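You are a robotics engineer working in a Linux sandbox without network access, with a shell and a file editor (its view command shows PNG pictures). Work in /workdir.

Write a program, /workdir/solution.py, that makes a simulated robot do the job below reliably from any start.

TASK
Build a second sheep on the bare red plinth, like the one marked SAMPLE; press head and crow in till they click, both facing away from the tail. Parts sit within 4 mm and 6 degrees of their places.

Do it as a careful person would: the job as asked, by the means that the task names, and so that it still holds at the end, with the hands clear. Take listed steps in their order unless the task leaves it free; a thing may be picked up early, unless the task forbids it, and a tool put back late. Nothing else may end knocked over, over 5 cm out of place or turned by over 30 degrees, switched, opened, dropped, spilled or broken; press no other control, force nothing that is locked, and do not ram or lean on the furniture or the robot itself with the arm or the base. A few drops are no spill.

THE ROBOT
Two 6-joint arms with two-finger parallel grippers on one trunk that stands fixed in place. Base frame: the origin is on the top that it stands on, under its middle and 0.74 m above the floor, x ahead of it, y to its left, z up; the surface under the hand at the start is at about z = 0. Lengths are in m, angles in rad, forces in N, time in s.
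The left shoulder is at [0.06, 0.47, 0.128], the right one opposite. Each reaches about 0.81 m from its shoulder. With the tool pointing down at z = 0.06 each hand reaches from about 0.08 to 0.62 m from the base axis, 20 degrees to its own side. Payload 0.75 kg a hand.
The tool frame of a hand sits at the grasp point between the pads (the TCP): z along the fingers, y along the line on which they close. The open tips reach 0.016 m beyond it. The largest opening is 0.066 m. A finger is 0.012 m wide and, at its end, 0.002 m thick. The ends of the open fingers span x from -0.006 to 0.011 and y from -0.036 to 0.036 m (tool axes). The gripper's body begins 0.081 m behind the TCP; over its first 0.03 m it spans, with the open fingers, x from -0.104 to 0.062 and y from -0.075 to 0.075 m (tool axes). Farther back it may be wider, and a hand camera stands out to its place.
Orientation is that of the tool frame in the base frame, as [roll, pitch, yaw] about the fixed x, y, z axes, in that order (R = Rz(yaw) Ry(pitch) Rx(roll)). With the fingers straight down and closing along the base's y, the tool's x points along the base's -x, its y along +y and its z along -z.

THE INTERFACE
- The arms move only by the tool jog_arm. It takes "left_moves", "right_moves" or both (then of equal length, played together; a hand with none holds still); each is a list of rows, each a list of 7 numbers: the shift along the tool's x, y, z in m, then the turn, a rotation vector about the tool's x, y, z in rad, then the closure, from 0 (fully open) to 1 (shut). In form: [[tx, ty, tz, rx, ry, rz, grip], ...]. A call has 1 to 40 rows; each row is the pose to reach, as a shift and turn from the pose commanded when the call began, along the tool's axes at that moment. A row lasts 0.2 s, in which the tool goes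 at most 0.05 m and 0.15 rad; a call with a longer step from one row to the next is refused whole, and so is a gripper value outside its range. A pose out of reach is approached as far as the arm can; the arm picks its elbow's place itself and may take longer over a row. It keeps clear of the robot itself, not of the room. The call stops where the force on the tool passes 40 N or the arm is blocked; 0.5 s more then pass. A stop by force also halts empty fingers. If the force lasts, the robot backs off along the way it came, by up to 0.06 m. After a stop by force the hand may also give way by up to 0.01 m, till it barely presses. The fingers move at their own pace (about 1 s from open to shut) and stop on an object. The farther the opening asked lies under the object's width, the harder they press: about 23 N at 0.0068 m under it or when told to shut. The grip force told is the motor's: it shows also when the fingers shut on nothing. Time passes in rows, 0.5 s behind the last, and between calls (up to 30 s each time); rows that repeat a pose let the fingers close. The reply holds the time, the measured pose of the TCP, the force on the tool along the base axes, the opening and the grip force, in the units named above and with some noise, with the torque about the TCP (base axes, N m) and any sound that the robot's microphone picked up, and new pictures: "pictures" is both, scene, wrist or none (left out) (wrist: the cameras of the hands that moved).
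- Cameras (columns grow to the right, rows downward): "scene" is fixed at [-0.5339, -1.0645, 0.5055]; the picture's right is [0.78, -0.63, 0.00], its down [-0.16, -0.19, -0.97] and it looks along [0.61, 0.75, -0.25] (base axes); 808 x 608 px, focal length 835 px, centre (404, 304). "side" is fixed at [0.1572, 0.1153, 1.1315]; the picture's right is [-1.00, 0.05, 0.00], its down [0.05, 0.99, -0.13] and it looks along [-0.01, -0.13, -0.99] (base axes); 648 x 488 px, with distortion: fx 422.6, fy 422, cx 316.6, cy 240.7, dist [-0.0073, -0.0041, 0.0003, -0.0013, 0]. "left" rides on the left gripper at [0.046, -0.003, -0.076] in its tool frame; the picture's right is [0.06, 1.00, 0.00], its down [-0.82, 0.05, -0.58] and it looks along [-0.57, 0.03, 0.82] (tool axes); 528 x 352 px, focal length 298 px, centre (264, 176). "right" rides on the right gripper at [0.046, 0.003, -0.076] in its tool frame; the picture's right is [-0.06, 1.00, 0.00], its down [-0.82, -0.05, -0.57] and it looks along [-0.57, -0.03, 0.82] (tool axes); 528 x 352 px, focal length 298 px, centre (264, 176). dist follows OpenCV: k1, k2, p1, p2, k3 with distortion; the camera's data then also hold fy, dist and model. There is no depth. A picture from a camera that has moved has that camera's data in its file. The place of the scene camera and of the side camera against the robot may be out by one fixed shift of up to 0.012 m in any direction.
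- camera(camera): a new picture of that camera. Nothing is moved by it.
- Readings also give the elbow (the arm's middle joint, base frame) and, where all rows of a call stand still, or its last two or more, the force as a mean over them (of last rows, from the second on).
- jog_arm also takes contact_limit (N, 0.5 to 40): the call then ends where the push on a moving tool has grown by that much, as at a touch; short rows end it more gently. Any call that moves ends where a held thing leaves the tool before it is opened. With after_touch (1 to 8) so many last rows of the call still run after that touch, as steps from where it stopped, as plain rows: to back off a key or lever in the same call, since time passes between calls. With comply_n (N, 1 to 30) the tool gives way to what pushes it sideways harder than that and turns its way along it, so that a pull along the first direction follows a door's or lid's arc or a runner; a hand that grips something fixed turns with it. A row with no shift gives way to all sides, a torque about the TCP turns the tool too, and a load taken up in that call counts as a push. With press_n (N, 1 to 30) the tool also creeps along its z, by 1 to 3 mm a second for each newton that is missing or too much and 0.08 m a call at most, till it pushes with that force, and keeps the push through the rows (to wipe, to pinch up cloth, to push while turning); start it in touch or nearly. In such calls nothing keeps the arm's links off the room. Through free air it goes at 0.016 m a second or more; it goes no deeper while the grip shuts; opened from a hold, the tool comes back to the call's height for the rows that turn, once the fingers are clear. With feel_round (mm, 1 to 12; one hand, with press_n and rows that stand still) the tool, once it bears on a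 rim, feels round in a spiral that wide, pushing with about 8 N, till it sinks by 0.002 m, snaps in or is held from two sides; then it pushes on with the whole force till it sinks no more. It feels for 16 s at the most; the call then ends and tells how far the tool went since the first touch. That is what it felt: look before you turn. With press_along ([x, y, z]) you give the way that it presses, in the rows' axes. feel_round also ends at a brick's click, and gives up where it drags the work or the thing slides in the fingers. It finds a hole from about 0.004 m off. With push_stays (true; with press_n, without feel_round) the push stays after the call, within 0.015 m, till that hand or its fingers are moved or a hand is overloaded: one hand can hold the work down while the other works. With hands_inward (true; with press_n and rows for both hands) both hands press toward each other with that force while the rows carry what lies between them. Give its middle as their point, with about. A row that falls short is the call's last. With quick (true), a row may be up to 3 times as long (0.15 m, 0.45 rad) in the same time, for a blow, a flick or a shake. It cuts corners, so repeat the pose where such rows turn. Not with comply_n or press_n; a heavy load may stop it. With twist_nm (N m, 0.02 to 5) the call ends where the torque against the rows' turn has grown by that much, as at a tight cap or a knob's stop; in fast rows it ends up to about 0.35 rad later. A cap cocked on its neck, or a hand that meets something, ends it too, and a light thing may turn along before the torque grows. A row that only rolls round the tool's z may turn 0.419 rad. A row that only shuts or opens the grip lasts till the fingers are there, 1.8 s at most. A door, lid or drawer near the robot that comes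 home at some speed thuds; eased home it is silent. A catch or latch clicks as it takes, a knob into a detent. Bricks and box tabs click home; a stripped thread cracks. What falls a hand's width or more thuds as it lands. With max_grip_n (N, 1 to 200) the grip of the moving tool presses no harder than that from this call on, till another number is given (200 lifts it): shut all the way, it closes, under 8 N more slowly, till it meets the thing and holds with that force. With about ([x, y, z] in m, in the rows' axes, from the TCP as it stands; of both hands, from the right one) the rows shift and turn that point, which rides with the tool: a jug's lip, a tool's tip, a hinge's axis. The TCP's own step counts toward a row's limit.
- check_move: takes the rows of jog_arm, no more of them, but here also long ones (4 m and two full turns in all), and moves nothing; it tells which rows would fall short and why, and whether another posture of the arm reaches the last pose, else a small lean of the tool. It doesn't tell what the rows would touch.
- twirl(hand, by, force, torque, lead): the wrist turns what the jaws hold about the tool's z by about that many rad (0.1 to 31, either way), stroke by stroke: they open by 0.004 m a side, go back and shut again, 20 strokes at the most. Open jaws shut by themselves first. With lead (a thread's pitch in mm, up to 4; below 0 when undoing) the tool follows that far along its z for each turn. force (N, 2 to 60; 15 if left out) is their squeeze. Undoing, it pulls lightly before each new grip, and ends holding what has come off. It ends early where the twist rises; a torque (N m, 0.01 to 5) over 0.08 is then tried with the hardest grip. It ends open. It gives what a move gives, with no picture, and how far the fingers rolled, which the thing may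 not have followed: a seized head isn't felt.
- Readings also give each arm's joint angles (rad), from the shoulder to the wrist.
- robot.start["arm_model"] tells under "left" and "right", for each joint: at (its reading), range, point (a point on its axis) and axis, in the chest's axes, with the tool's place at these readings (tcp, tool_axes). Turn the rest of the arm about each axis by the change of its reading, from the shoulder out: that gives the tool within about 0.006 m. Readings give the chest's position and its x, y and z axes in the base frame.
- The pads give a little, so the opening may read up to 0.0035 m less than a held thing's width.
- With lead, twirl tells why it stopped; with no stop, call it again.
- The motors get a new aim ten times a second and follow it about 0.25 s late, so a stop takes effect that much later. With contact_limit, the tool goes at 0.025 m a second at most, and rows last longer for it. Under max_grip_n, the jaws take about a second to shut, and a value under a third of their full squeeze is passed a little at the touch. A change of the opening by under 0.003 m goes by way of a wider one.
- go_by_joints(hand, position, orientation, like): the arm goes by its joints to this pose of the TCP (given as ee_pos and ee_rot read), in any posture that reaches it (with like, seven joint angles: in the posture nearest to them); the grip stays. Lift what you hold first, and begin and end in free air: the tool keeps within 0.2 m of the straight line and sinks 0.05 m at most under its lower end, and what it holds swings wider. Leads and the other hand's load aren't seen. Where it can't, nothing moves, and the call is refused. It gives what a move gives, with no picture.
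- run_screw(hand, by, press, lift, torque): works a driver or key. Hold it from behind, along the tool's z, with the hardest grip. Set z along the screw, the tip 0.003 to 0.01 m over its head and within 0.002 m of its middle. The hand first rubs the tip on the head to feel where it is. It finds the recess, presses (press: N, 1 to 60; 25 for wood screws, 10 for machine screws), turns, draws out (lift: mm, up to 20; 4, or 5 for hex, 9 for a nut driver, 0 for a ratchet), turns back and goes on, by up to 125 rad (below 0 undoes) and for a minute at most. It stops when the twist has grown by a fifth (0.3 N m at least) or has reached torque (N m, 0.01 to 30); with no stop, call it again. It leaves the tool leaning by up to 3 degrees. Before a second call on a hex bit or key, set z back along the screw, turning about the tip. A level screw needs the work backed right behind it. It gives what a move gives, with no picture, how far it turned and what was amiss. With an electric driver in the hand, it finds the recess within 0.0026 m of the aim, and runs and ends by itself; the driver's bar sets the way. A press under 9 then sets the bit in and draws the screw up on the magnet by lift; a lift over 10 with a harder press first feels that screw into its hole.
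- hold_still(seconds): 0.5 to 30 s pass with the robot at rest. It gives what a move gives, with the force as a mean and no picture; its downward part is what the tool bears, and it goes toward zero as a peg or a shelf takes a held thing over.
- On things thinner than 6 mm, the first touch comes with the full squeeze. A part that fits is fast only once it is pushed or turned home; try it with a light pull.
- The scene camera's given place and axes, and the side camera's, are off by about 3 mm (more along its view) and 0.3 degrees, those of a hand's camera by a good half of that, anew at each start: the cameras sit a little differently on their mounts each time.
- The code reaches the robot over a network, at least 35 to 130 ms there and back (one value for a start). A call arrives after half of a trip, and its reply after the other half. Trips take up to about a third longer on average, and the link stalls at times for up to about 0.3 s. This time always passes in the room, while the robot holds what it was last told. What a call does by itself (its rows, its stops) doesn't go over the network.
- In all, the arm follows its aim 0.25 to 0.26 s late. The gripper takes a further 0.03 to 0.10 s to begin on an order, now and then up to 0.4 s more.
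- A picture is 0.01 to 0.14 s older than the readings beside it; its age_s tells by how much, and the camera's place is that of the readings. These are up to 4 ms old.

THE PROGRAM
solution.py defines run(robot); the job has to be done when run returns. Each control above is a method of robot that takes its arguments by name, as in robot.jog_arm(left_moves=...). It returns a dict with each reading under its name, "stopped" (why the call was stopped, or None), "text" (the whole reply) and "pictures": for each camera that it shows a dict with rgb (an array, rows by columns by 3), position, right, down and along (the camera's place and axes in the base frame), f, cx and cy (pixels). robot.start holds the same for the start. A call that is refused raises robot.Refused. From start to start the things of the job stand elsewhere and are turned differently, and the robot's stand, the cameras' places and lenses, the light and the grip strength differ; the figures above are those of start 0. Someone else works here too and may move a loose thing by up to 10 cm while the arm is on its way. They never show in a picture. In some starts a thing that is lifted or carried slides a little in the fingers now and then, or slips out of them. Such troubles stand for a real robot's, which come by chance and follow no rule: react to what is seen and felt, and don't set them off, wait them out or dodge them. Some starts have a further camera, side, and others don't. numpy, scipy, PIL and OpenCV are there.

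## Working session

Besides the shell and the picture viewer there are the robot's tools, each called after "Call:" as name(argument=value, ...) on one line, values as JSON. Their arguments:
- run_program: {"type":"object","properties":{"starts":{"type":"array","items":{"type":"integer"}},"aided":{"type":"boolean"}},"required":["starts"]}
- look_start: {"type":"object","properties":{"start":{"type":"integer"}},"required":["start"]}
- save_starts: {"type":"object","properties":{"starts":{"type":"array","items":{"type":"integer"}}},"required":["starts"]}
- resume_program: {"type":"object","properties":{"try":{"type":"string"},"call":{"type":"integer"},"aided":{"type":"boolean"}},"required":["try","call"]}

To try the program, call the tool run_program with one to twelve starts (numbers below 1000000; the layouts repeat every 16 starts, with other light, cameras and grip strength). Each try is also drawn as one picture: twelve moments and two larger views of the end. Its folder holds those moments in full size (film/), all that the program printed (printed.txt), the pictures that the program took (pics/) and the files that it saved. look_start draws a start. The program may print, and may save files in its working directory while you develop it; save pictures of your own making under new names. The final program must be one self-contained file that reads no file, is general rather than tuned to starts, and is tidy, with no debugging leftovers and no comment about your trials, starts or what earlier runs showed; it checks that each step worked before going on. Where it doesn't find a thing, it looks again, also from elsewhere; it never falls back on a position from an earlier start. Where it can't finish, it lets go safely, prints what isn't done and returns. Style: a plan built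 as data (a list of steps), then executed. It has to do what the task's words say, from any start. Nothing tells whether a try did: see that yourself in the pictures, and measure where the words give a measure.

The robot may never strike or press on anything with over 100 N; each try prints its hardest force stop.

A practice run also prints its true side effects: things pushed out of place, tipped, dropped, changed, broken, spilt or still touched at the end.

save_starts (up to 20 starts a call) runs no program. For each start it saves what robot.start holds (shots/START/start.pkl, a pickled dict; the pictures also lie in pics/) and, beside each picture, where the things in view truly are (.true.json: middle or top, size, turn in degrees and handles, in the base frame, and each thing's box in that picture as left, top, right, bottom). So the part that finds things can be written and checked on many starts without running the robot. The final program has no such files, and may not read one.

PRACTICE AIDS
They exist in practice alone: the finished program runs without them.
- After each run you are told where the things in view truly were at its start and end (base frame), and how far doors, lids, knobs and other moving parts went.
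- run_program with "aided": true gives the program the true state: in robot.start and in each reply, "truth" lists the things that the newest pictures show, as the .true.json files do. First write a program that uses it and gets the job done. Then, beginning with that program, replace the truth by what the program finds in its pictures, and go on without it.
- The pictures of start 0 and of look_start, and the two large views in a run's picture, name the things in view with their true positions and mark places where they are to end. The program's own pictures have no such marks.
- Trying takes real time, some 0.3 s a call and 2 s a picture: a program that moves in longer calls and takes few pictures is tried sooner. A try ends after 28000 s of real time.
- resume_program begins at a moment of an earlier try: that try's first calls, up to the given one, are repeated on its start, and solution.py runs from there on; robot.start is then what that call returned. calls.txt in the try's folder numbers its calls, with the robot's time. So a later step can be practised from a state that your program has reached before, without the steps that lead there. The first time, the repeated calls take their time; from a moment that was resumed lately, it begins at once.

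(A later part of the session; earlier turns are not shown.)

View /workdir/v/scene1.png

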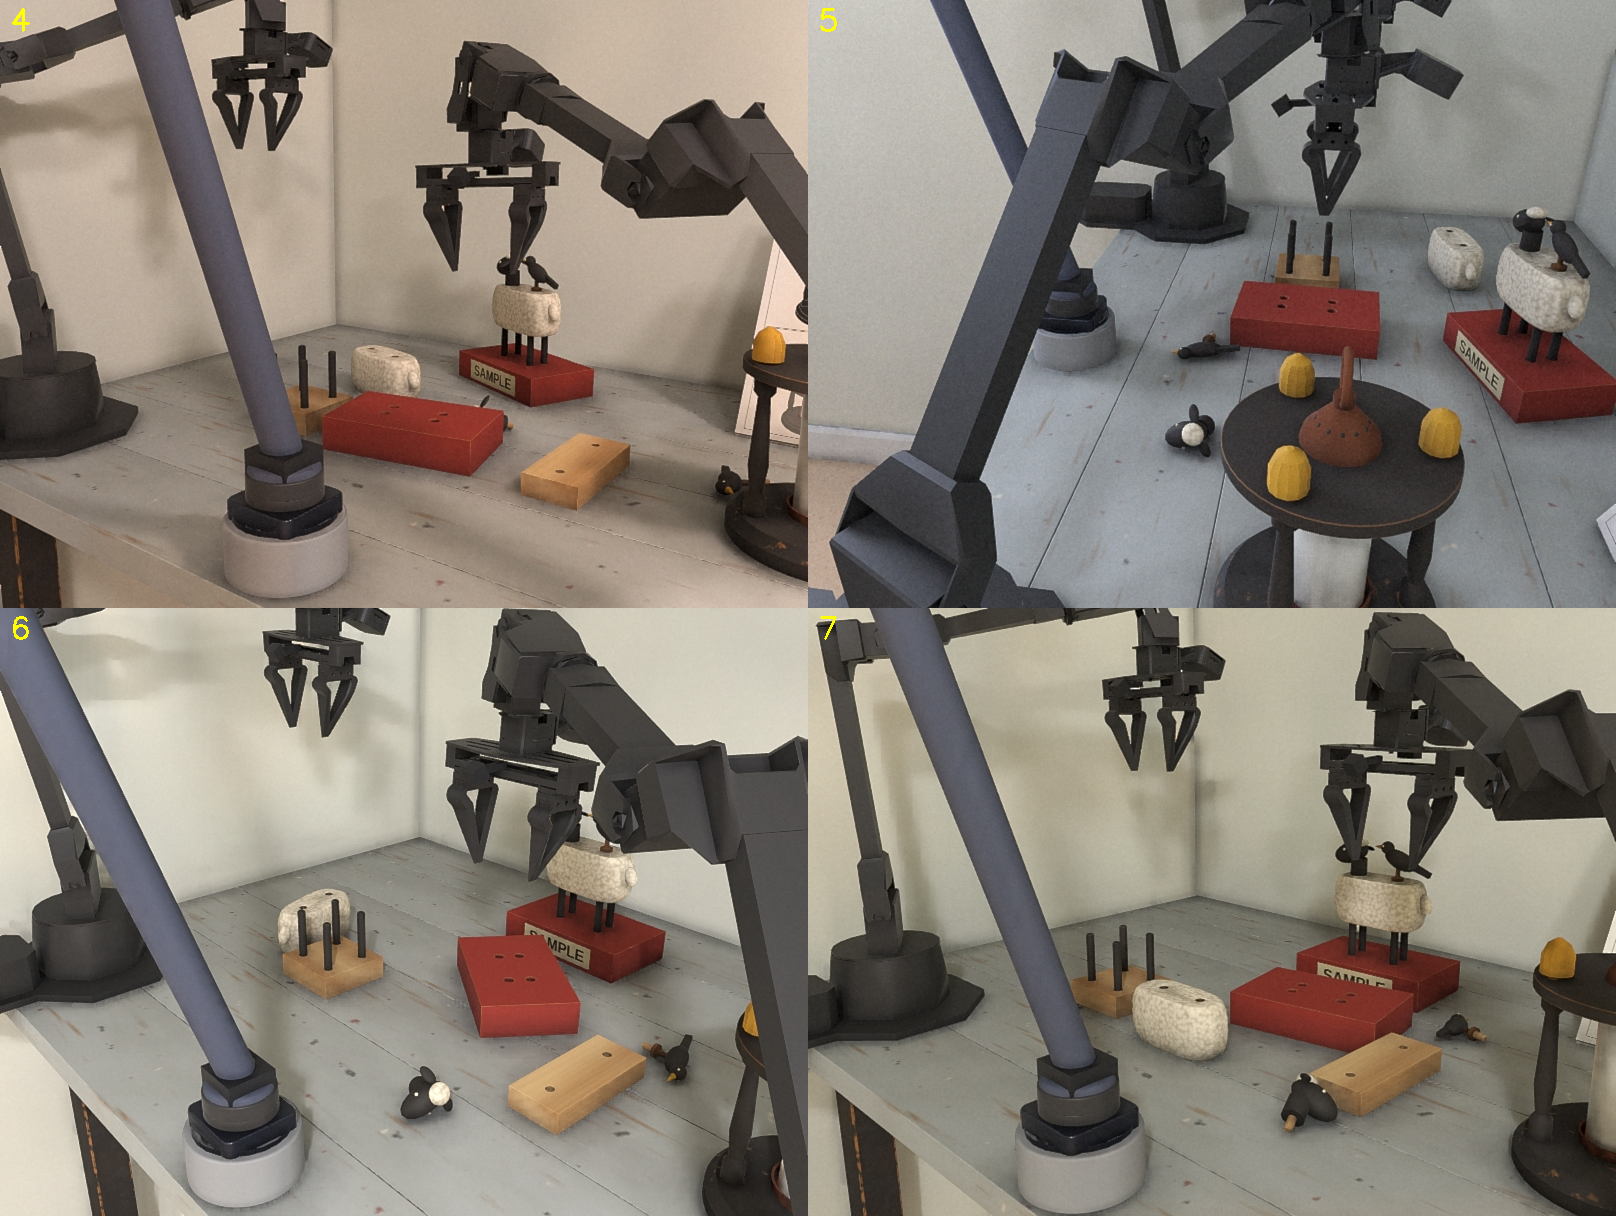

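View /workdir/v/side1.png

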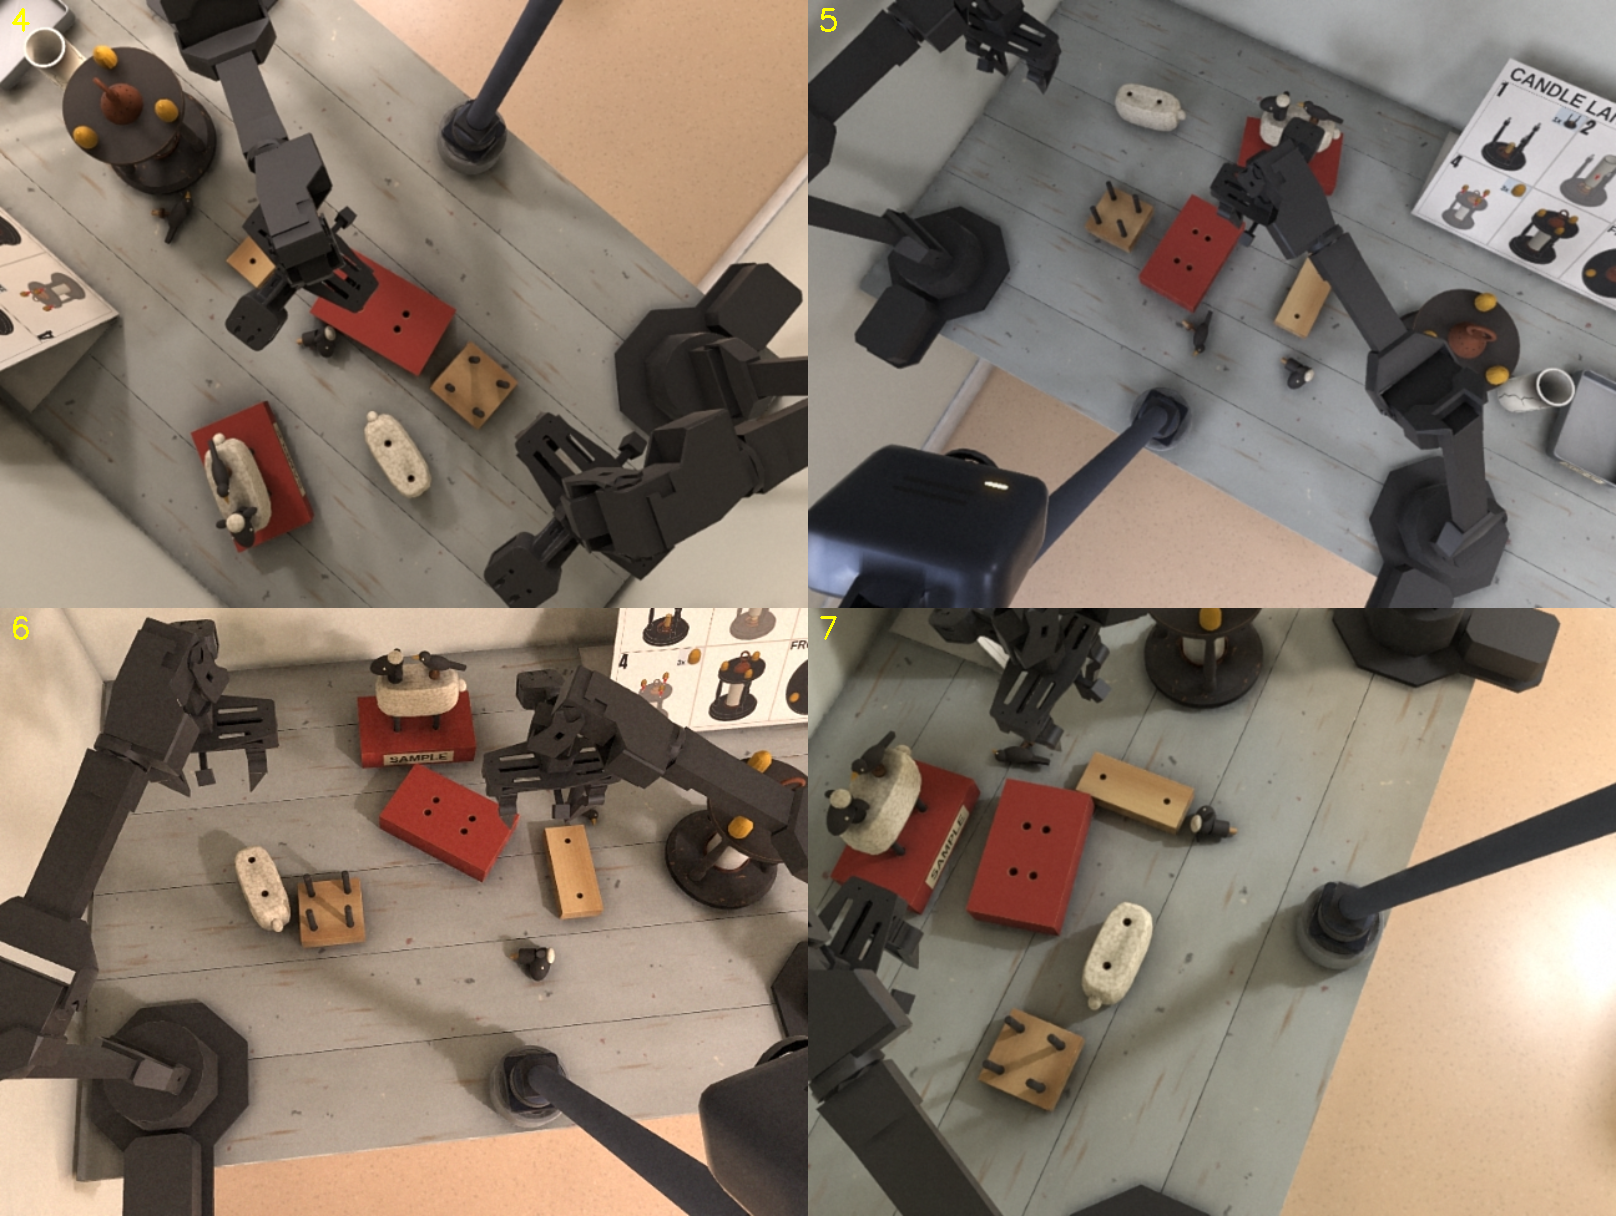

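View /workdir/v/side0.png

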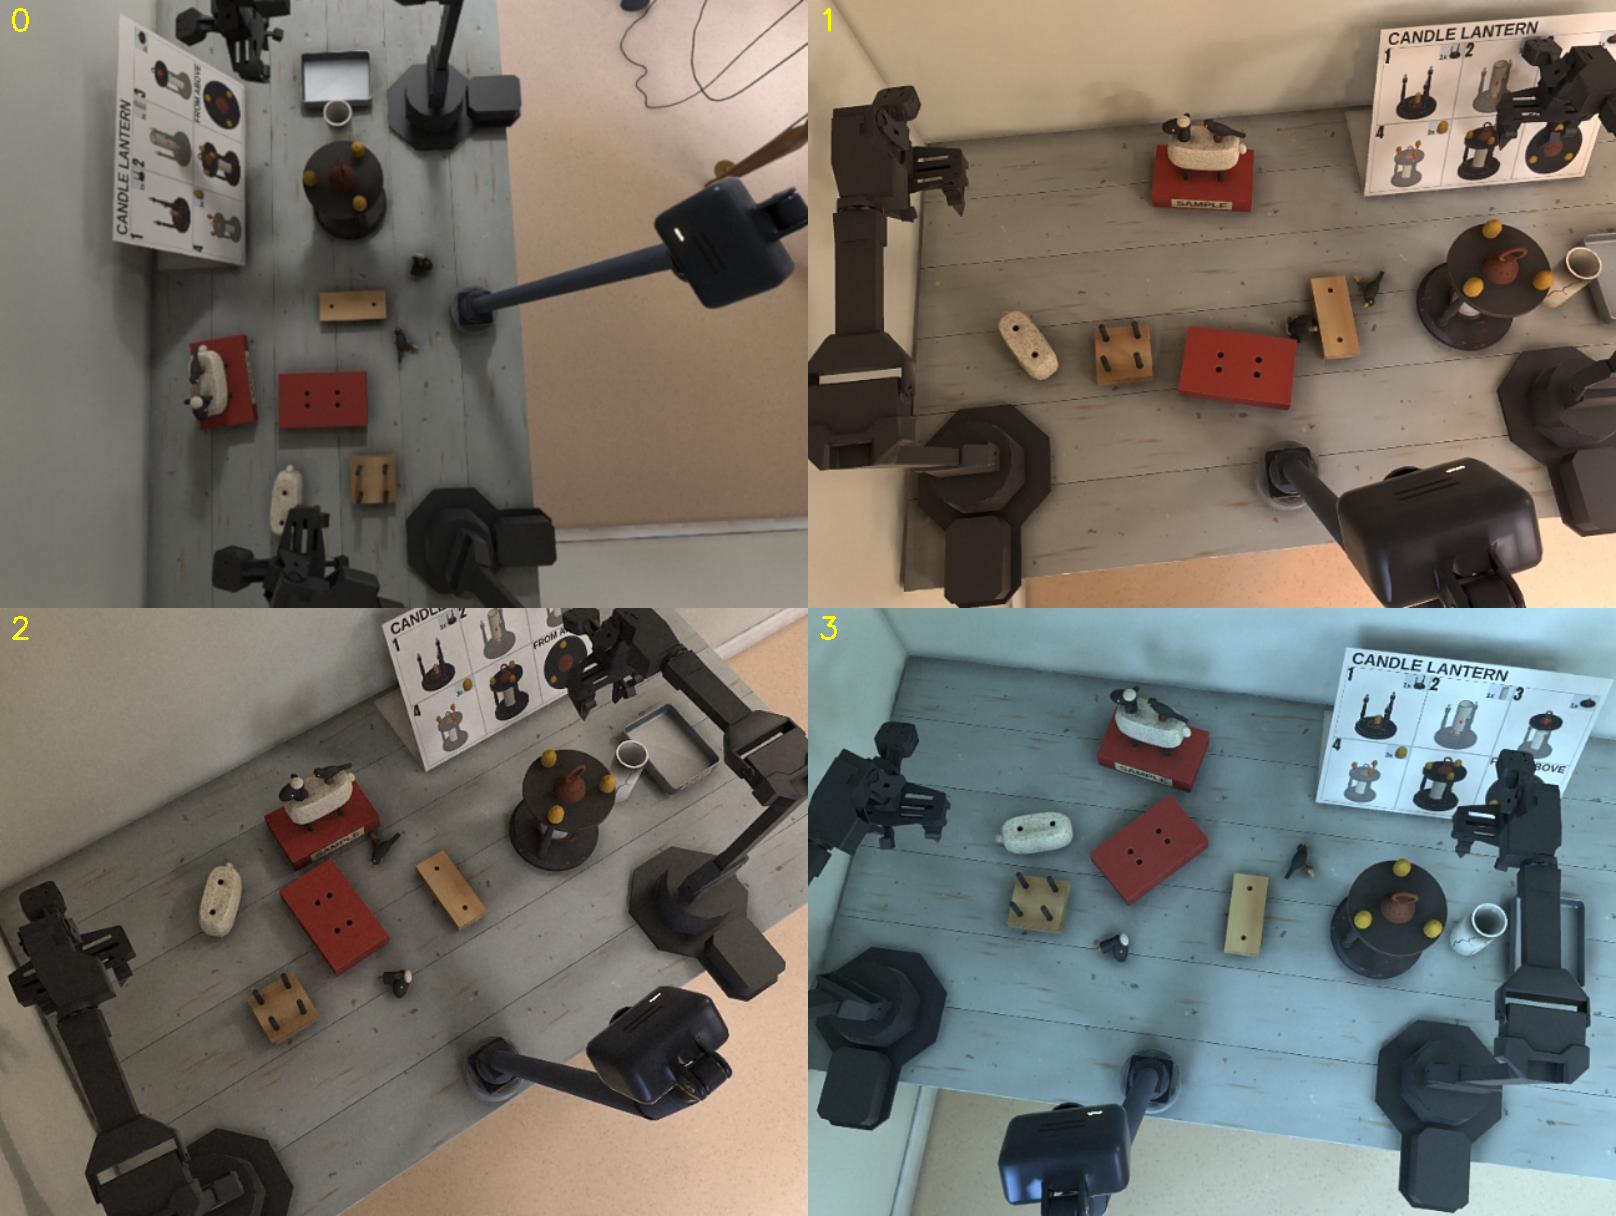

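View /workdir/v/side2.png

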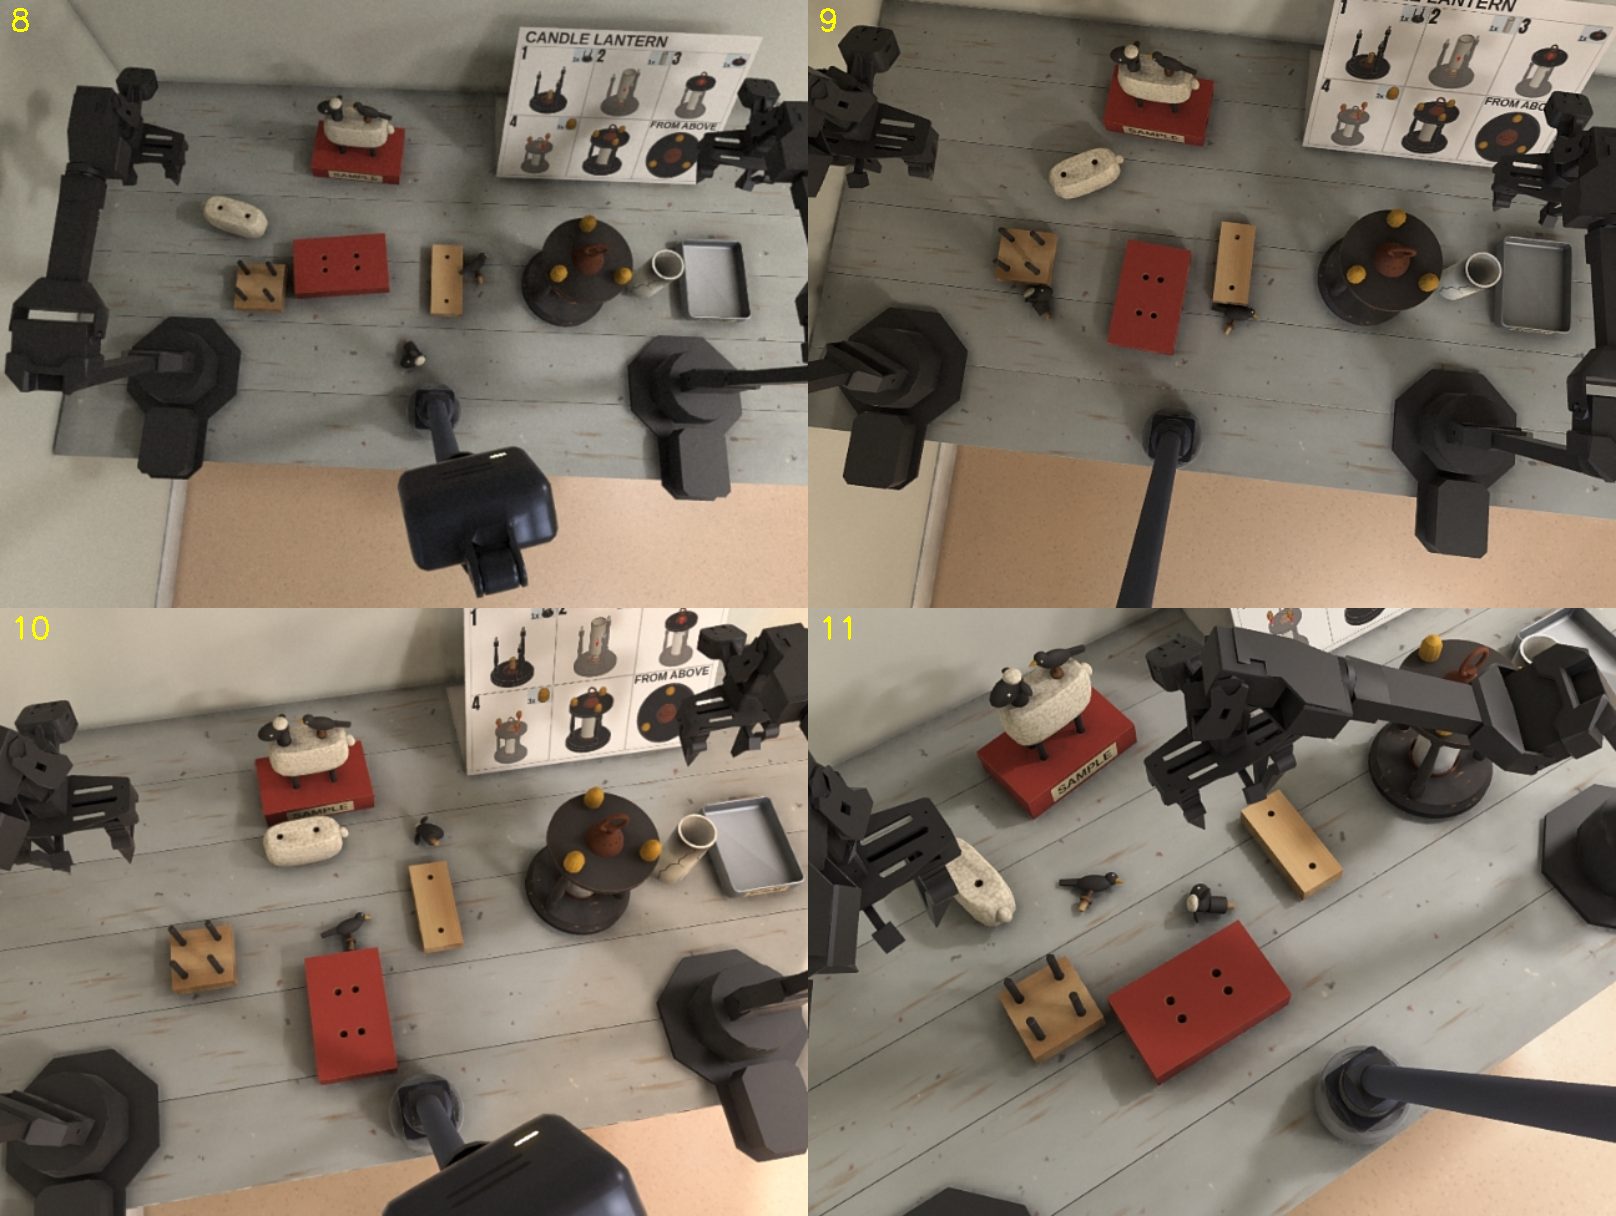

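View /workdir/v/side3.png

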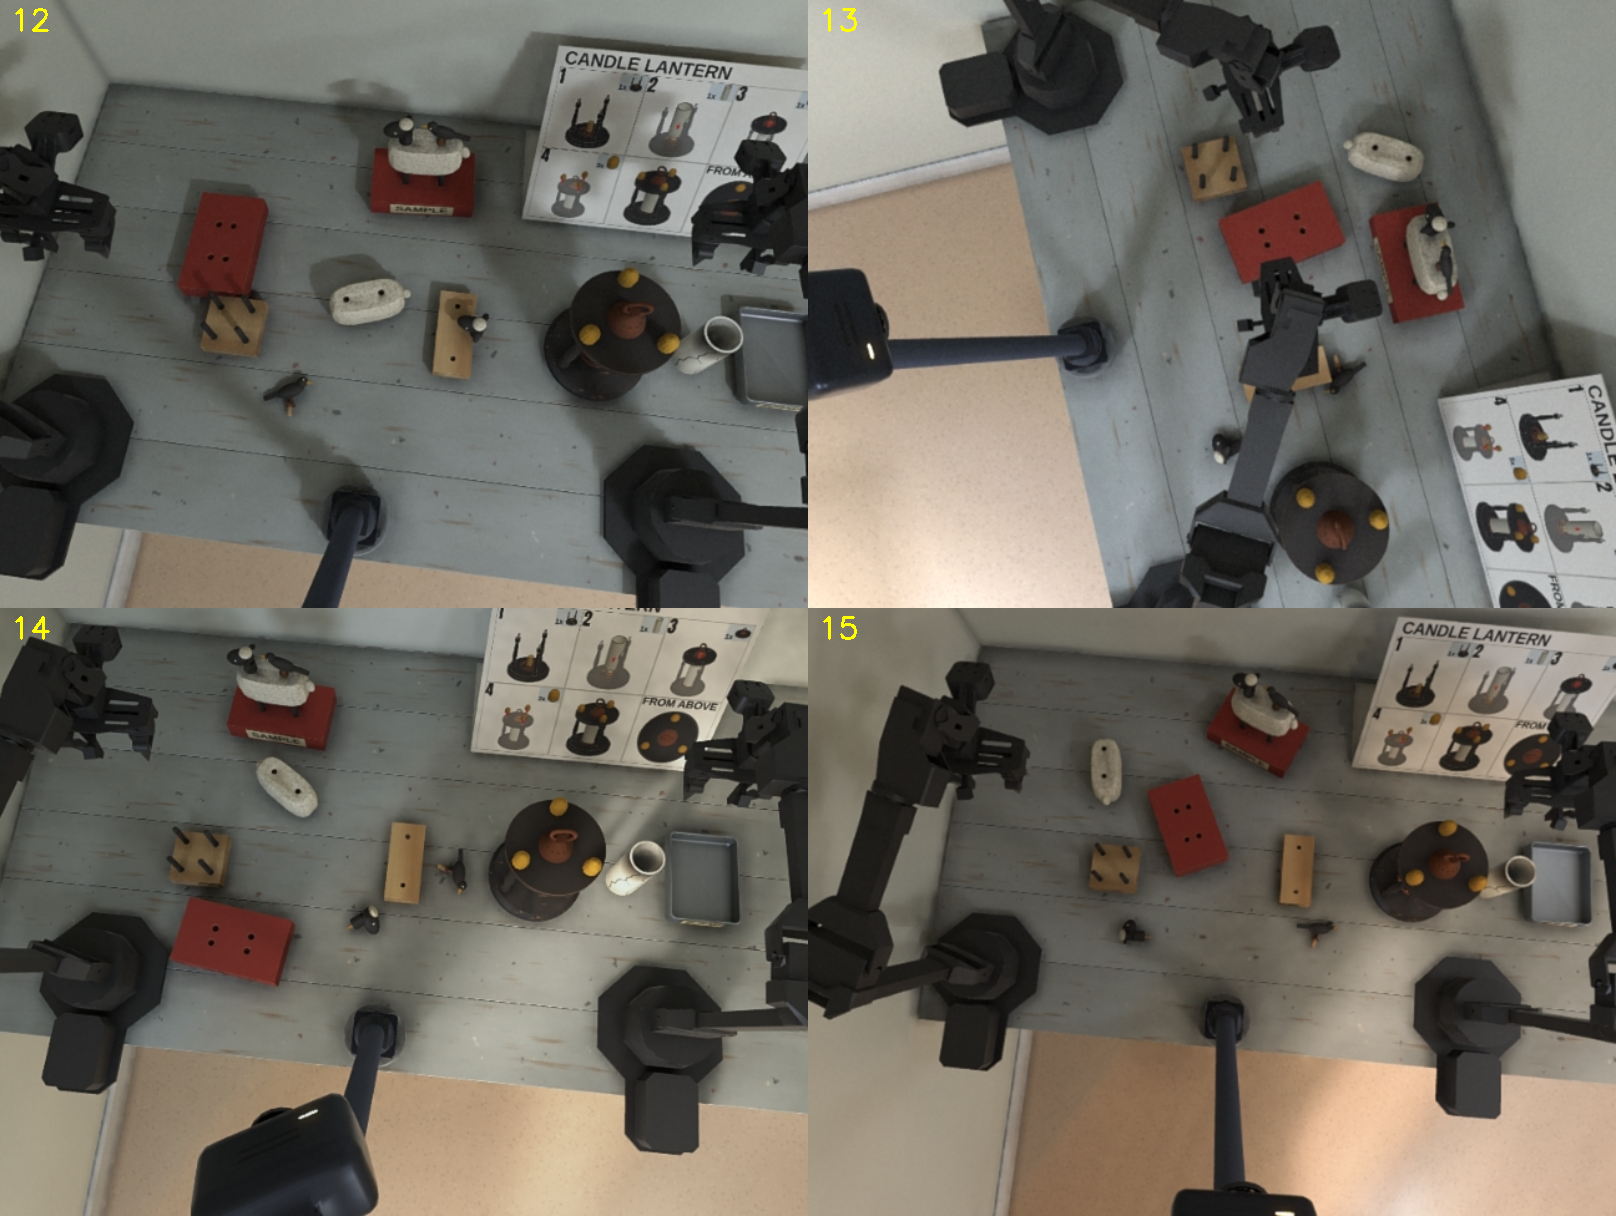

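Call:
look_start(start=5)

```text
time: 0.0
left_ee_pos: [0.3321, 0.3961, 0.2616]
left_ee_rot: [3.138, -0.005, -3.141]
left_contact_force: [-0.2, 1.2, 0.3]
left_torque: [0.02, 0.02, -0.02]
left_finger_gap: 0.0659
left_finger_force: 0.1
left_joint angles: [0.267, -0.244, 0.0, 1.723, -0.002, 1.67, 0.265]
left_elbow: [0.0451, 0.474, 0.4339]
right_ee_pos: [0.2893, -0.0174, 0.2238]
right_ee_rot: [-3.127, -0.007, -3.14]
right_contact_force: [0.3, -0.1, 0.3]
right_torque: [-0.01, -0.01, -0.01]
right_finger_gap: 0.0659
right_finger_force: 0.2
right_joint angles: [1.101, 0.621, 0.0, 0.658, 0.0, 1.878, 1.1]
right_elbow: [0.1611, -0.2709, 0.337]
chest position: [-0.0001, -0.0001, 0.1279]
chest axes: [[1.0, 0.0004, 0.0], [-0.0004, 1.0, 0.0], [0.0, 0.0, 1.0]]
pictures: runs/002_start5/pics/000_scene.png, runs/002_start5/pics/000_right.png, runs/002_start5/pics/000_left.png, runs/002_start5/pics/000_side.png
```

View /workdir/runs/002_start5/pics/000_scene.png

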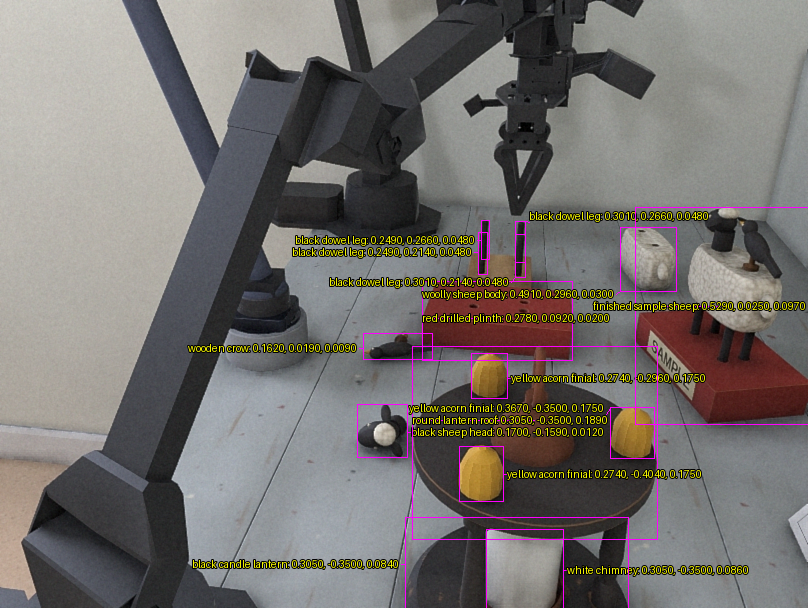

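```bash
cd /workdir; python3 - <<'E'
import cv2,numpy as np
a=cv2.imread('shots/5/pics/000_scene.png')[180:440,600:808]
b=cv2.imread('shots/7/pics/000_scene.png')[210:470,480:688]
c=cv2.imread('shots/4/pics/000_scene.png')[200:460,420:628]
cv2.imwrite('v/a.png',cv2.resize(np.hstack([a,b,c]),None,fx=3,fy=3,interpolation=cv2.INTER_CUBIC))
E
```

```text
(no output)
```

View /workdir/v/a.png

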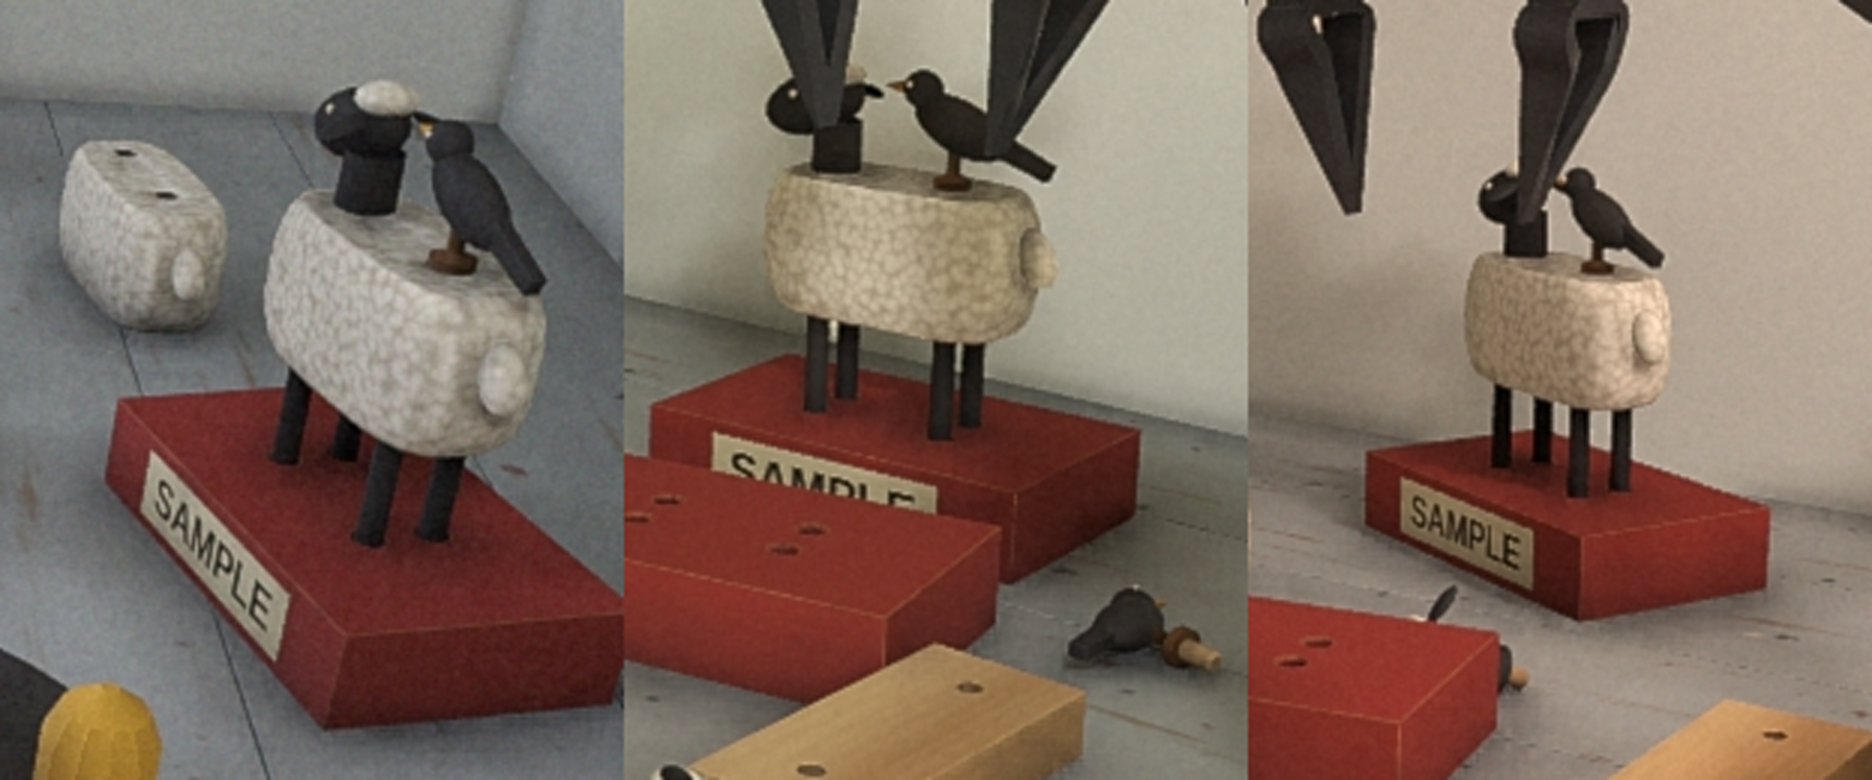

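Call:
save_starts(starts=[16,17,18,19,20,21,22,23,24,25,26,27,28,29,30,31,1000,1001,50002,777777])

```text
shots/16: start.pkl, pics/000_scene.true.json, pics/000_right.true.json, pics/000_left.true.json, pics/000_side.true.json
start 17: the simulator could not run this start; take another
shots/18: start.pkl, pics/000_scene.true.json, pics/000_right.true.json, pics/000_left.true.json, pics/000_side.true.json
shots/19: start.pkl, pics/000_scene.true.json, pics/000_right.true.json, pics/000_left.true.json, pics/000_side.true.json
shots/20: start.pkl, pics/000_scene.true.json, pics/000_right.true.json, pics/000_left.true.json, pics/000_side.true.json
shots/21: start.pkl, pics/000_scene.true.json, pics/000_right.true.json, pics/000_left.true.json, pics/000_side.true.json
shots/22: start.pkl, pics/000_scene.true.json, pics/000_right.true.json, pics/000_left.true.json, pics/000_side.true.json
shots/23: start.pkl, pics/000_scene.true.json, pics/000_right.true.json, pics/000_left.true.json, pics/000_side.true.json
shots/24: start.pkl, pics/000_scene.true.json, pics/000_right.true.json, pics/000_left.true.json, pics/000_side.true.json
shots/25: start.pkl, pics/000_scene.true.json, pics/000_right.true.json, pics/000_left.true.json, pics/000_side.true.json
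shots/26: start.pkl, pics/000_scene.true.json, pics/000_right.true.json, pics/000_left.true.json, pics/000_side.true.json
shots/27: start.pkl, pics/000_scene.true.json, pics/000_right.true.json, pics/000_left.true.json, pics/000_side.true.json
shots/28: start.pkl, pics/000_scene.true.json, pics/000_right.true.json, pics/000_left.true.json, pics/000_side.true.json
shots/29: start.pkl, pics/000_scene.true.json, pics/000_right.true.json, pics/000_left.true.json, pics/000_side.true.json
shots/30: start.pkl, pics/000_scene.true.json, pics/000_right.true.json, pics/000_left.true.json, pics/000_side.true.json
shots/31: start.pkl, pics/000_scene.true.json, pics/000_right.true.json, pics/000_left.true.json, pics/000_side.true.json
shots/1000: start.pkl, pics/000_scene.true.json, pics/000_right.true.json, pics/000_left.true.json, pics/000_side.true.json
shots/1001: start.pkl, pics/000_scene.true.json, pics/000_right.true.json, pics/000_left.true.json, pics/000_side.true.json
shots/50002: start.pkl, pics/000_scene.true.json, pics/000_right.true.json, pics/000_left.true.json, pics/000_side.true.json
shots/777777: start.pkl, pics/000_scene.true.json, pics/000_right.true.json, pics/000_left.true.json, pics/000_side.true.json
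```

```bash
cd /workdir; cat > t1.py <<'E'
import json,pickle,cv2,numpy as np
for s in list(range(16,32))+[1000,1001,50002,777777]:
    d=pickle.load(open(f'shots/{s}/start.pkl','rb'))
    t=json.load(open(f'shots/{s}/pics/000_scene.true.json'))['things']
    print(s,s%16,list(d['pictures']),np.round(d['left_ee_pos'],2),np.round(d['right_ee_pos'],2), np.round(d['pictures']['scene']['position'],2), d['pictures']['left']['f'],d['pictures']['right']['f'],[ (x['centre'][:2],x['yaw']) for x in t if any(k in x['name'] for k in('plinth','head'))])
print({k:(v if k!='rgb' else v.shape) for k,v in d['pictures']['left'].items()})
E
python3 t1.py
```

```text
16 0 ['scene', 'right', 'left', 'side'] [0.27 0.32 0.36] [ 0.4  -0.47  0.2 ] [-0.32 -1.16  0.56] 297.9 297.9 [([0.322, 0.173], 179.0), ([0.103, -0.097], -7.0)]
Traceback (most recent call last):
  File "/workdir/t1.py", line 3, in <module>
    d=pickle.load(open(f'shots/{s}/start.pkl','rb'))
                  ~~~~^^^^^^^^^^^^^^^^^^^^^^^^^^^^^
FileNotFoundError: [Errno 2] No such file or directory: 'shots/17/start.pkl'
```

```bash
cd /workdir; sed -i 's/list(range(16,32))/list(range(18,32))/' t1.py; python3 t1.py
```

```text
18 2 ['scene', 'right', 'left', 'side'] [0.34 0.31 0.28] [ 0.29 -0.01  0.22] [-0.23 -0.48  0.35] 297.9 297.9 [([0.37, 0.083], -177.0), ([0.21, 0.058], -26.0)]
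19 3 ['scene', 'right', 'left', 'side'] [0.3  0.29 0.33] [ 0.4  -0.47  0.2 ] [-0.28 -0.73  0.42] 297.9 297.9 [([0.398, 0.064], -44.0), ([0.21, 0.097], 33.0)]
20 4 ['scene', 'right', 'left', 'side'] [0.33 0.34 0.3 ] [ 0.29 -0.01  0.22] [-1.12 -0.65  0.49] 297.9 297.9 [([0.281, 0.072], -79.0), ([0.378, 0.032], -115.0)]
21 5 ['scene', 'right', 'left', 'side'] [0.32 0.4  0.28] [ 0.4  -0.47  0.2 ] [ 0.17 -0.92  0.42] 297.9 297.9 [([0.278, 0.092], -3.0), ([0.17, -0.159], 1.0)]
22 6 ['scene', 'right', 'left', 'side'] [0.44 0.34 0.23] [ 0.4  -0.47  0.2 ] [-0.34 -0.67  0.52] 297.9 297.9 [([0.403, 0.052], 53.0), ([0.167, -0.036], -3.0)]
23 7 ['scene', 'right', 'left', 'side'] [0.35 0.33 0.23] [ 0.4  -0.47  0.21] [-0.37  0.5   0.49] 297.9 297.9 [([0.386, 0.063], 101.0), ([0.197, -0.073], 120.0)]
24 8 ['scene', 'right', 'left', 'side'] [0.34 0.43 0.32] [ 0.4  -0.47  0.2 ] [-0.28 -0.75  0.58] 297.9 297.9 [([0.274, 0.186], 97.0), ([0.103, 0.049], -46.0)]
25 9 ['scene', 'right', 'left', 'side'] [0.33 0.41 0.33] [ 0.4  -0.47  0.2 ] [-0.63 -0.79  0.7 ] 297.9 297.9 [([0.227, 0.066], 176.0), ([0.204, 0.249], 144.0)]
26 10 ['scene', 'right', 'left', 'side'] [0.35 0.48 0.32] [ 0.4  -0.47  0.2 ] [-0.4  -0.69  0.43] 297.9 297.9 [([0.154, 0.084], 0.0), ([0.427, -0.09], 96.0)]
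27 11 ['scene', 'right', 'left', 'side'] [0.28 0.31 0.33] [ 0.29 -0.01  0.22] [ 0.53 -0.56  0.51] 297.9 297.9 [([0.189, 0.092], 90.0), ([0.297, 0.009], 165.0)]
28 12 ['scene', 'right', 'left', 'side'] [0.29 0.4  0.35] [ 0.4  -0.47  0.2 ] [-0.06 -1.17  0.58] 297.9 297.9 [([0.413, 0.286], 180.0), ([0.312, -0.143], -108.0)]
29 13 ['scene', 'right', 'left', 'side'] [0.32 0.27 0.25] [ 0.35 -0.04  0.22] [-0.08 -0.    0.65] 297.9 297.9 [([0.356, 0.107], -172.0), ([0.186, -0.207], -64.0)]
30 14 ['scene', 'right', 'left', 'side'] [0.31 0.47 0.29] [ 0.4  -0.47  0.2 ] [-0.24 -0.76  0.54] 297.9 297.9 [([0.133, 0.256], 82.0), ([0.186, 0.037], 45.0)]
31 15 ['scene', 'right', 'left', 'side'] [0.3  0.39 0.32] [ 0.4  -0.47  0.2 ] [-0.32 -0.67  0.46] 297.9 297.9 [([0.375, 0.105], 25.0), ([0.155, 0.189], -167.0)]
1000 8 ['scene', 'right', 'left', 'side'] [0.29 0.3  0.35] [ 0.4  -0.47  0.2 ] [-0.15 -0.85  0.5 ] 297.9 297.9 [([0.274, 0.186], 97.0), ([0.103, 0.049], -46.0)]
1001 9 ['scene', 'right', 'left', 'side'] [0.36 0.47 0.3 ] [ 0.4  -0.47  0.2 ] [-0.45 -0.63  0.33] 297.9 297.9 [([0.227, 0.066], 176.0), ([0.204, 0.249], 144.0)]
50002 2 ['scene', 'right', 'left', 'side'] [0.28 0.31 0.34] [ 0.4  -0.47  0.2 ] [-0.41 -1.03  0.54] 297.9 297.9 [([0.37, 0.083], -177.0), ([0.21, 0.058], -26.0)]
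777777 1 ['scene', 'right', 'left', 'side'] [0.31 0.39 0.35] [ 0.5  -0.47  0.2 ] [-0.48 -0.61  0.54] 297.9 297.9 [([0.181, 0.054], 76.0), ([0.244, -0.068], 135.0)]
{'position': array([0.2633, 0.3832, 0.4294]), 'right': array([-0.0563,  0.9984,  0.0028]), 'down': array([0.821 , 0.0447, 0.5692]), 'along': array([ 0.5681,  0.0344, -0.8222]), 'f': 297.9, 'cx': 264.0, 'cy': 176.0, 'age_s': 0.044, 'rgb': (352, 528, 3)}
```

```bash
cd /workdir; mkdir -p ex; cat > ex/base.py <<'E'
import numpy as np, cv2, pickle, time
from scipy.spatial.transform import Rotation as Rot
def rz(a): c,s=np.cos(a),np.sin(a); return np.array([[c,-s,0],[s,c,0],[0,0,1.]])
def ry(a): c,s=np.cos(a),np.sin(a); return np.array([[c,0,s],[0,1.,0],[-s,0,c]])
def rx(a): c,s=np.cos(a),np.sin(a); return np.array([[1.,0,0],[0,c,-s],[0,s,c]])
def pose(R=np.eye(3),p=(0,0,0)):
    T=np.eye(4);T[:3,:3]=R;T[:3,3]=p;return T
def inv(T): return pose(T[:3,:3].T,-T[:3,:3].T@T[:3,3])
def rotvec(R): return Rot.from_matrix(R).as_rotvec()
def expr(v): return Rot.from_rotvec(v).as_matrix()
def unit(v): v=np.asarray(v,float); return v/np.linalg.norm(v)
L1,L2,L3,A0=0.3059,0.3,0.1997,0.1959
SH={'left':np.array([.06,.47,.128]),'right':np.array([.06,-.47,.128])}
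SG={'left':np.array([-1,1,1,-1,1,-1.]),'right':np.ones(6)}
LO=np.array([-3.054,-1.815,.035,-3.054,-1.83,-3.054]);HI=np.array([3.054,1.2217,3.107,3.054,2.199,3.054])
def fk(h,q):
    R1=rz(q[0]); e=SH[h]+R1@ry(q[1]+A0)@[0,0,L1]; R2=R1@ry(q[1]+q[2]); w=e+R2[:,2]*L2
    R=R2@rz(q[3])@ry(q[4])@rz(q[5]); return pose(R,w+R[:,2]*L3)
def ik(h,T,m=0.05):
    w=T[:3,3]-L3*T[:3,2]-SH[h]; r=np.hypot(w[0],w[1]); d=np.linalg.norm(w)
    c=(d*d-L1*L1-L2*L2)/(2*L1*L2)
    if abs(c)>0.985: return None
    b=np.arccos(c); a=np.arctan2(r,w[2])-np.arctan2(L2*np.sin(b),L1+L2*c)
    q=np.zeros(6); q[0]=np.arctan2(w[1],w[0]); q[1]=a-A0; q[2]=b+A0
    M=(rz(q[0])@ry(q[1]+q[2])).T@T[:3,:3]
    q[4]=np.arccos(M[2,2]); q[3]=np.arctan2(M[1,2],M[0,2]); q[5]=np.arctan2(M[2,1],-M[2,0])
    if (q<LO+m).any() or (q>HI-m).any(): return None
    return q
def rpose(r,h): return pose(Rot.from_euler('xyz',r[h+'_ee_rot']).as_matrix(),r[h+'_ee_pos'])
def rq(r,h): return np.array(r[h+'_joint angles'])[[0,1,3,4,5,6]]*SG[h]
def campose(p): return pose(np.stack([p['right'],p['down'],p['along']],1),p['position'])
DOWN=np.diag([-1.,1,-1])
class X:
    def __init__(s,robot):
        s.r=robot; s.last=robot.start; s.log=[]
        s.cmd={h:rpose(robot.start,h) for h in SH}; s.grip={h:0. for h in SH}
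        s.cam={h:inv(s.cmd[h])@campose(robot.start['pictures'][h]) for h in SH}
        s.rec('start',robot.start)
    def rec(s,tag,r):
        d={k:v for k,v in r.items() if k!='pictures'}
        d['pictures']={c:{k:(cv2.imencode('.png',v[:,:,::-1])[1].tobytes() if k=='rgb' else v) for k,v in p.items()} for c,p in (r.get('pictures') or {}).items()}
        d['tag']=tag; d['cmd']={h:s.cmd[h].copy() for h in SH}; s.log.append(d)
    def save(s): pickle.dump(s.log,open('log.pkl','wb'))
    def path(s,h,Ts,tag='',pictures='none',**kw):
        for i in range(0,len(Ts),40):
            ch=Ts[i:i+40]; I=inv(s.cmd[h]); rows=[]
            for T in ch:
                D=I@T; rows.append([*map(float,D[:3,3]),*map(float,rotvec(D[:3,:3])),s.grip[h]])
            r=s.r.jog_arm(**{h+'_moves':rows},pictures=pictures if i+40>=len(Ts) else 'none',**kw)
            s.cmd[h]=ch[-1]; s.last=r; s.rec(tag,r)
            if r['stopped']: print('STOP',tag,r['stopped']); break
        return r
    def line(s,h,T,step=.03,rs=.12,hold=1,**kw):
        A=s.cmd[h]; v=rotvec(A[:3,:3].T@T[:3,:3]); d=T[:3,3]-A[:3,3]
        n=int(max(1,np.ceil(np.linalg.norm(d)/step),np.ceil(np.linalg.norm(v)/rs)))
        return s.path(h,[pose(A[:3,:3]@expr(v*k/n),A[:3,3]+d*k/n) for k in range(1,n+1)]+[T]*hold,**kw)
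    def jline(s,h,T,hold=1,**kw):
        a=ik(h,s.cmd[h],0); b=ik(h,T,0); n=1
        while True:
            Ts=[fk(h,a+(b-a)*k/n) for k in range(n+1)]
            if all(np.linalg.norm(P[:3,3]-Q[:3,3])<.035 and np.linalg.norm(rotvec(P[:3,:3].T@Q[:3,:3]))<.13 for P,Q in zip(Ts,Ts[1:])): break
            n+=1
        return s.path(h,Ts[1:]+[T]*hold,**kw)
    def view(s,h,target,dist,R):
        C=pose(R)@s.cam[h]
        return pose(R,np.array(target)-dist*C[:3,2]-C[:3,3])
E
cat > ex/e1.py <<'E'
def run(robot):
    x=X(robot); t0=time.time()
    T={t['name']:t for t in robot.start['truth']} if isinstance(robot.start['truth'],list) else robot.start['truth']
    print(robot.start['truth'])
    try:
        x.line('right',pose(DOWN,x.cmd['right'][:3,3]*[1,1,0]+[0,0,.34]))
        x.jline('right',pose(DOWN,[.35,-.47,.34]))
        h='left'; rng=np.random.default_rng(0)
        P=np.array([.189,.092,.04]); n=0
        x.line(h,pose(DOWN,[.25,.2,.25]))
        while n<24:
            az=rng.uniform(-1.5,.3); tilt=rng.uniform(-.6,.3); side=rng.uniform(-.35,.35); roll=rng.uniform(-1.8,1.8)
            R=rz(az)@ry(-tilt)@rx(side)@DOWN@rz(roll)
            Tt=x.view(h,P,rng.uniform(.2,.3),R)
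            if ik(h,Tt) is None or Tt[2,3]<.14 or Tt[0,3]<.12 or np.linalg.norm((Tt@[0,0,-.2,1])[:2])<.2: continue
            r=x.jline(h,Tt,tag='plinth',pictures='wrist'); n+=1
            print(n,np.round((rpose(r,h)[:3,3]-Tt[:3,3])*1e3,1),np.round(np.degrees(rotvec(rpose(r,h)[:3,:3]@Tt[:3,:3].T)),2),r[h+'_contact_force'],r['time'])
        T0=x.view(h,P,.2,rz(-.2)@ry(.3)@DOWN)
        x.jline(h,T0,tag='step',pictures='wrist')
        for ax in range(3):
            for d in (1,2,3,4,6,5,4,3,2,0):
                Tt=T0.copy(); Tt[ax,3]+=d*1e-3
                r=x.line(h,Tt,tag='step',hold=0,pictures='wrist' if d in(0,3,6) else 'none')
                print(ax,d,np.round((rpose(r,h)[:3,3]-T0[:3,3])*1e3,1),np.round(np.degrees(rotvec(rpose(r,h)[:3,:3]@Tt[:3,:3].T)),2),r[h+'_contact_force'],r['time'])
        print(r['text'])
        for name,P in (('crow',[.392,.127,.009]),('head',[.297,.009,.015])):
            x.line(h,pose(x.cmd[h][:3,:3],x.cmd[h][:3,3]*[1,1,0]+[0,0,.2]))
            for yaw,tilt in ((-2.6,0),(-1.7,0),(-.9,0),(-.9,.35),(0,0),(.8,0),(1.5,0),(1.5,-.4)):
                R=rz(yaw)@ry(tilt)@DOWN
                if name=='head': R=rz(-1.1)@ry(-.15)@rz(1.1)@R
                Tt=x.view(h,P,.16,R)
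                if ik(h,Tt) is None: print('skip',name,yaw,tilt); continue
                x.jline(h,Tt,tag=name,pictures='wrist')
    finally:
        x.save(); print('wall',time.time()-t0)
E
cat ex/base.py ex/e1.py > solution.py
```

```text
(no output)
```

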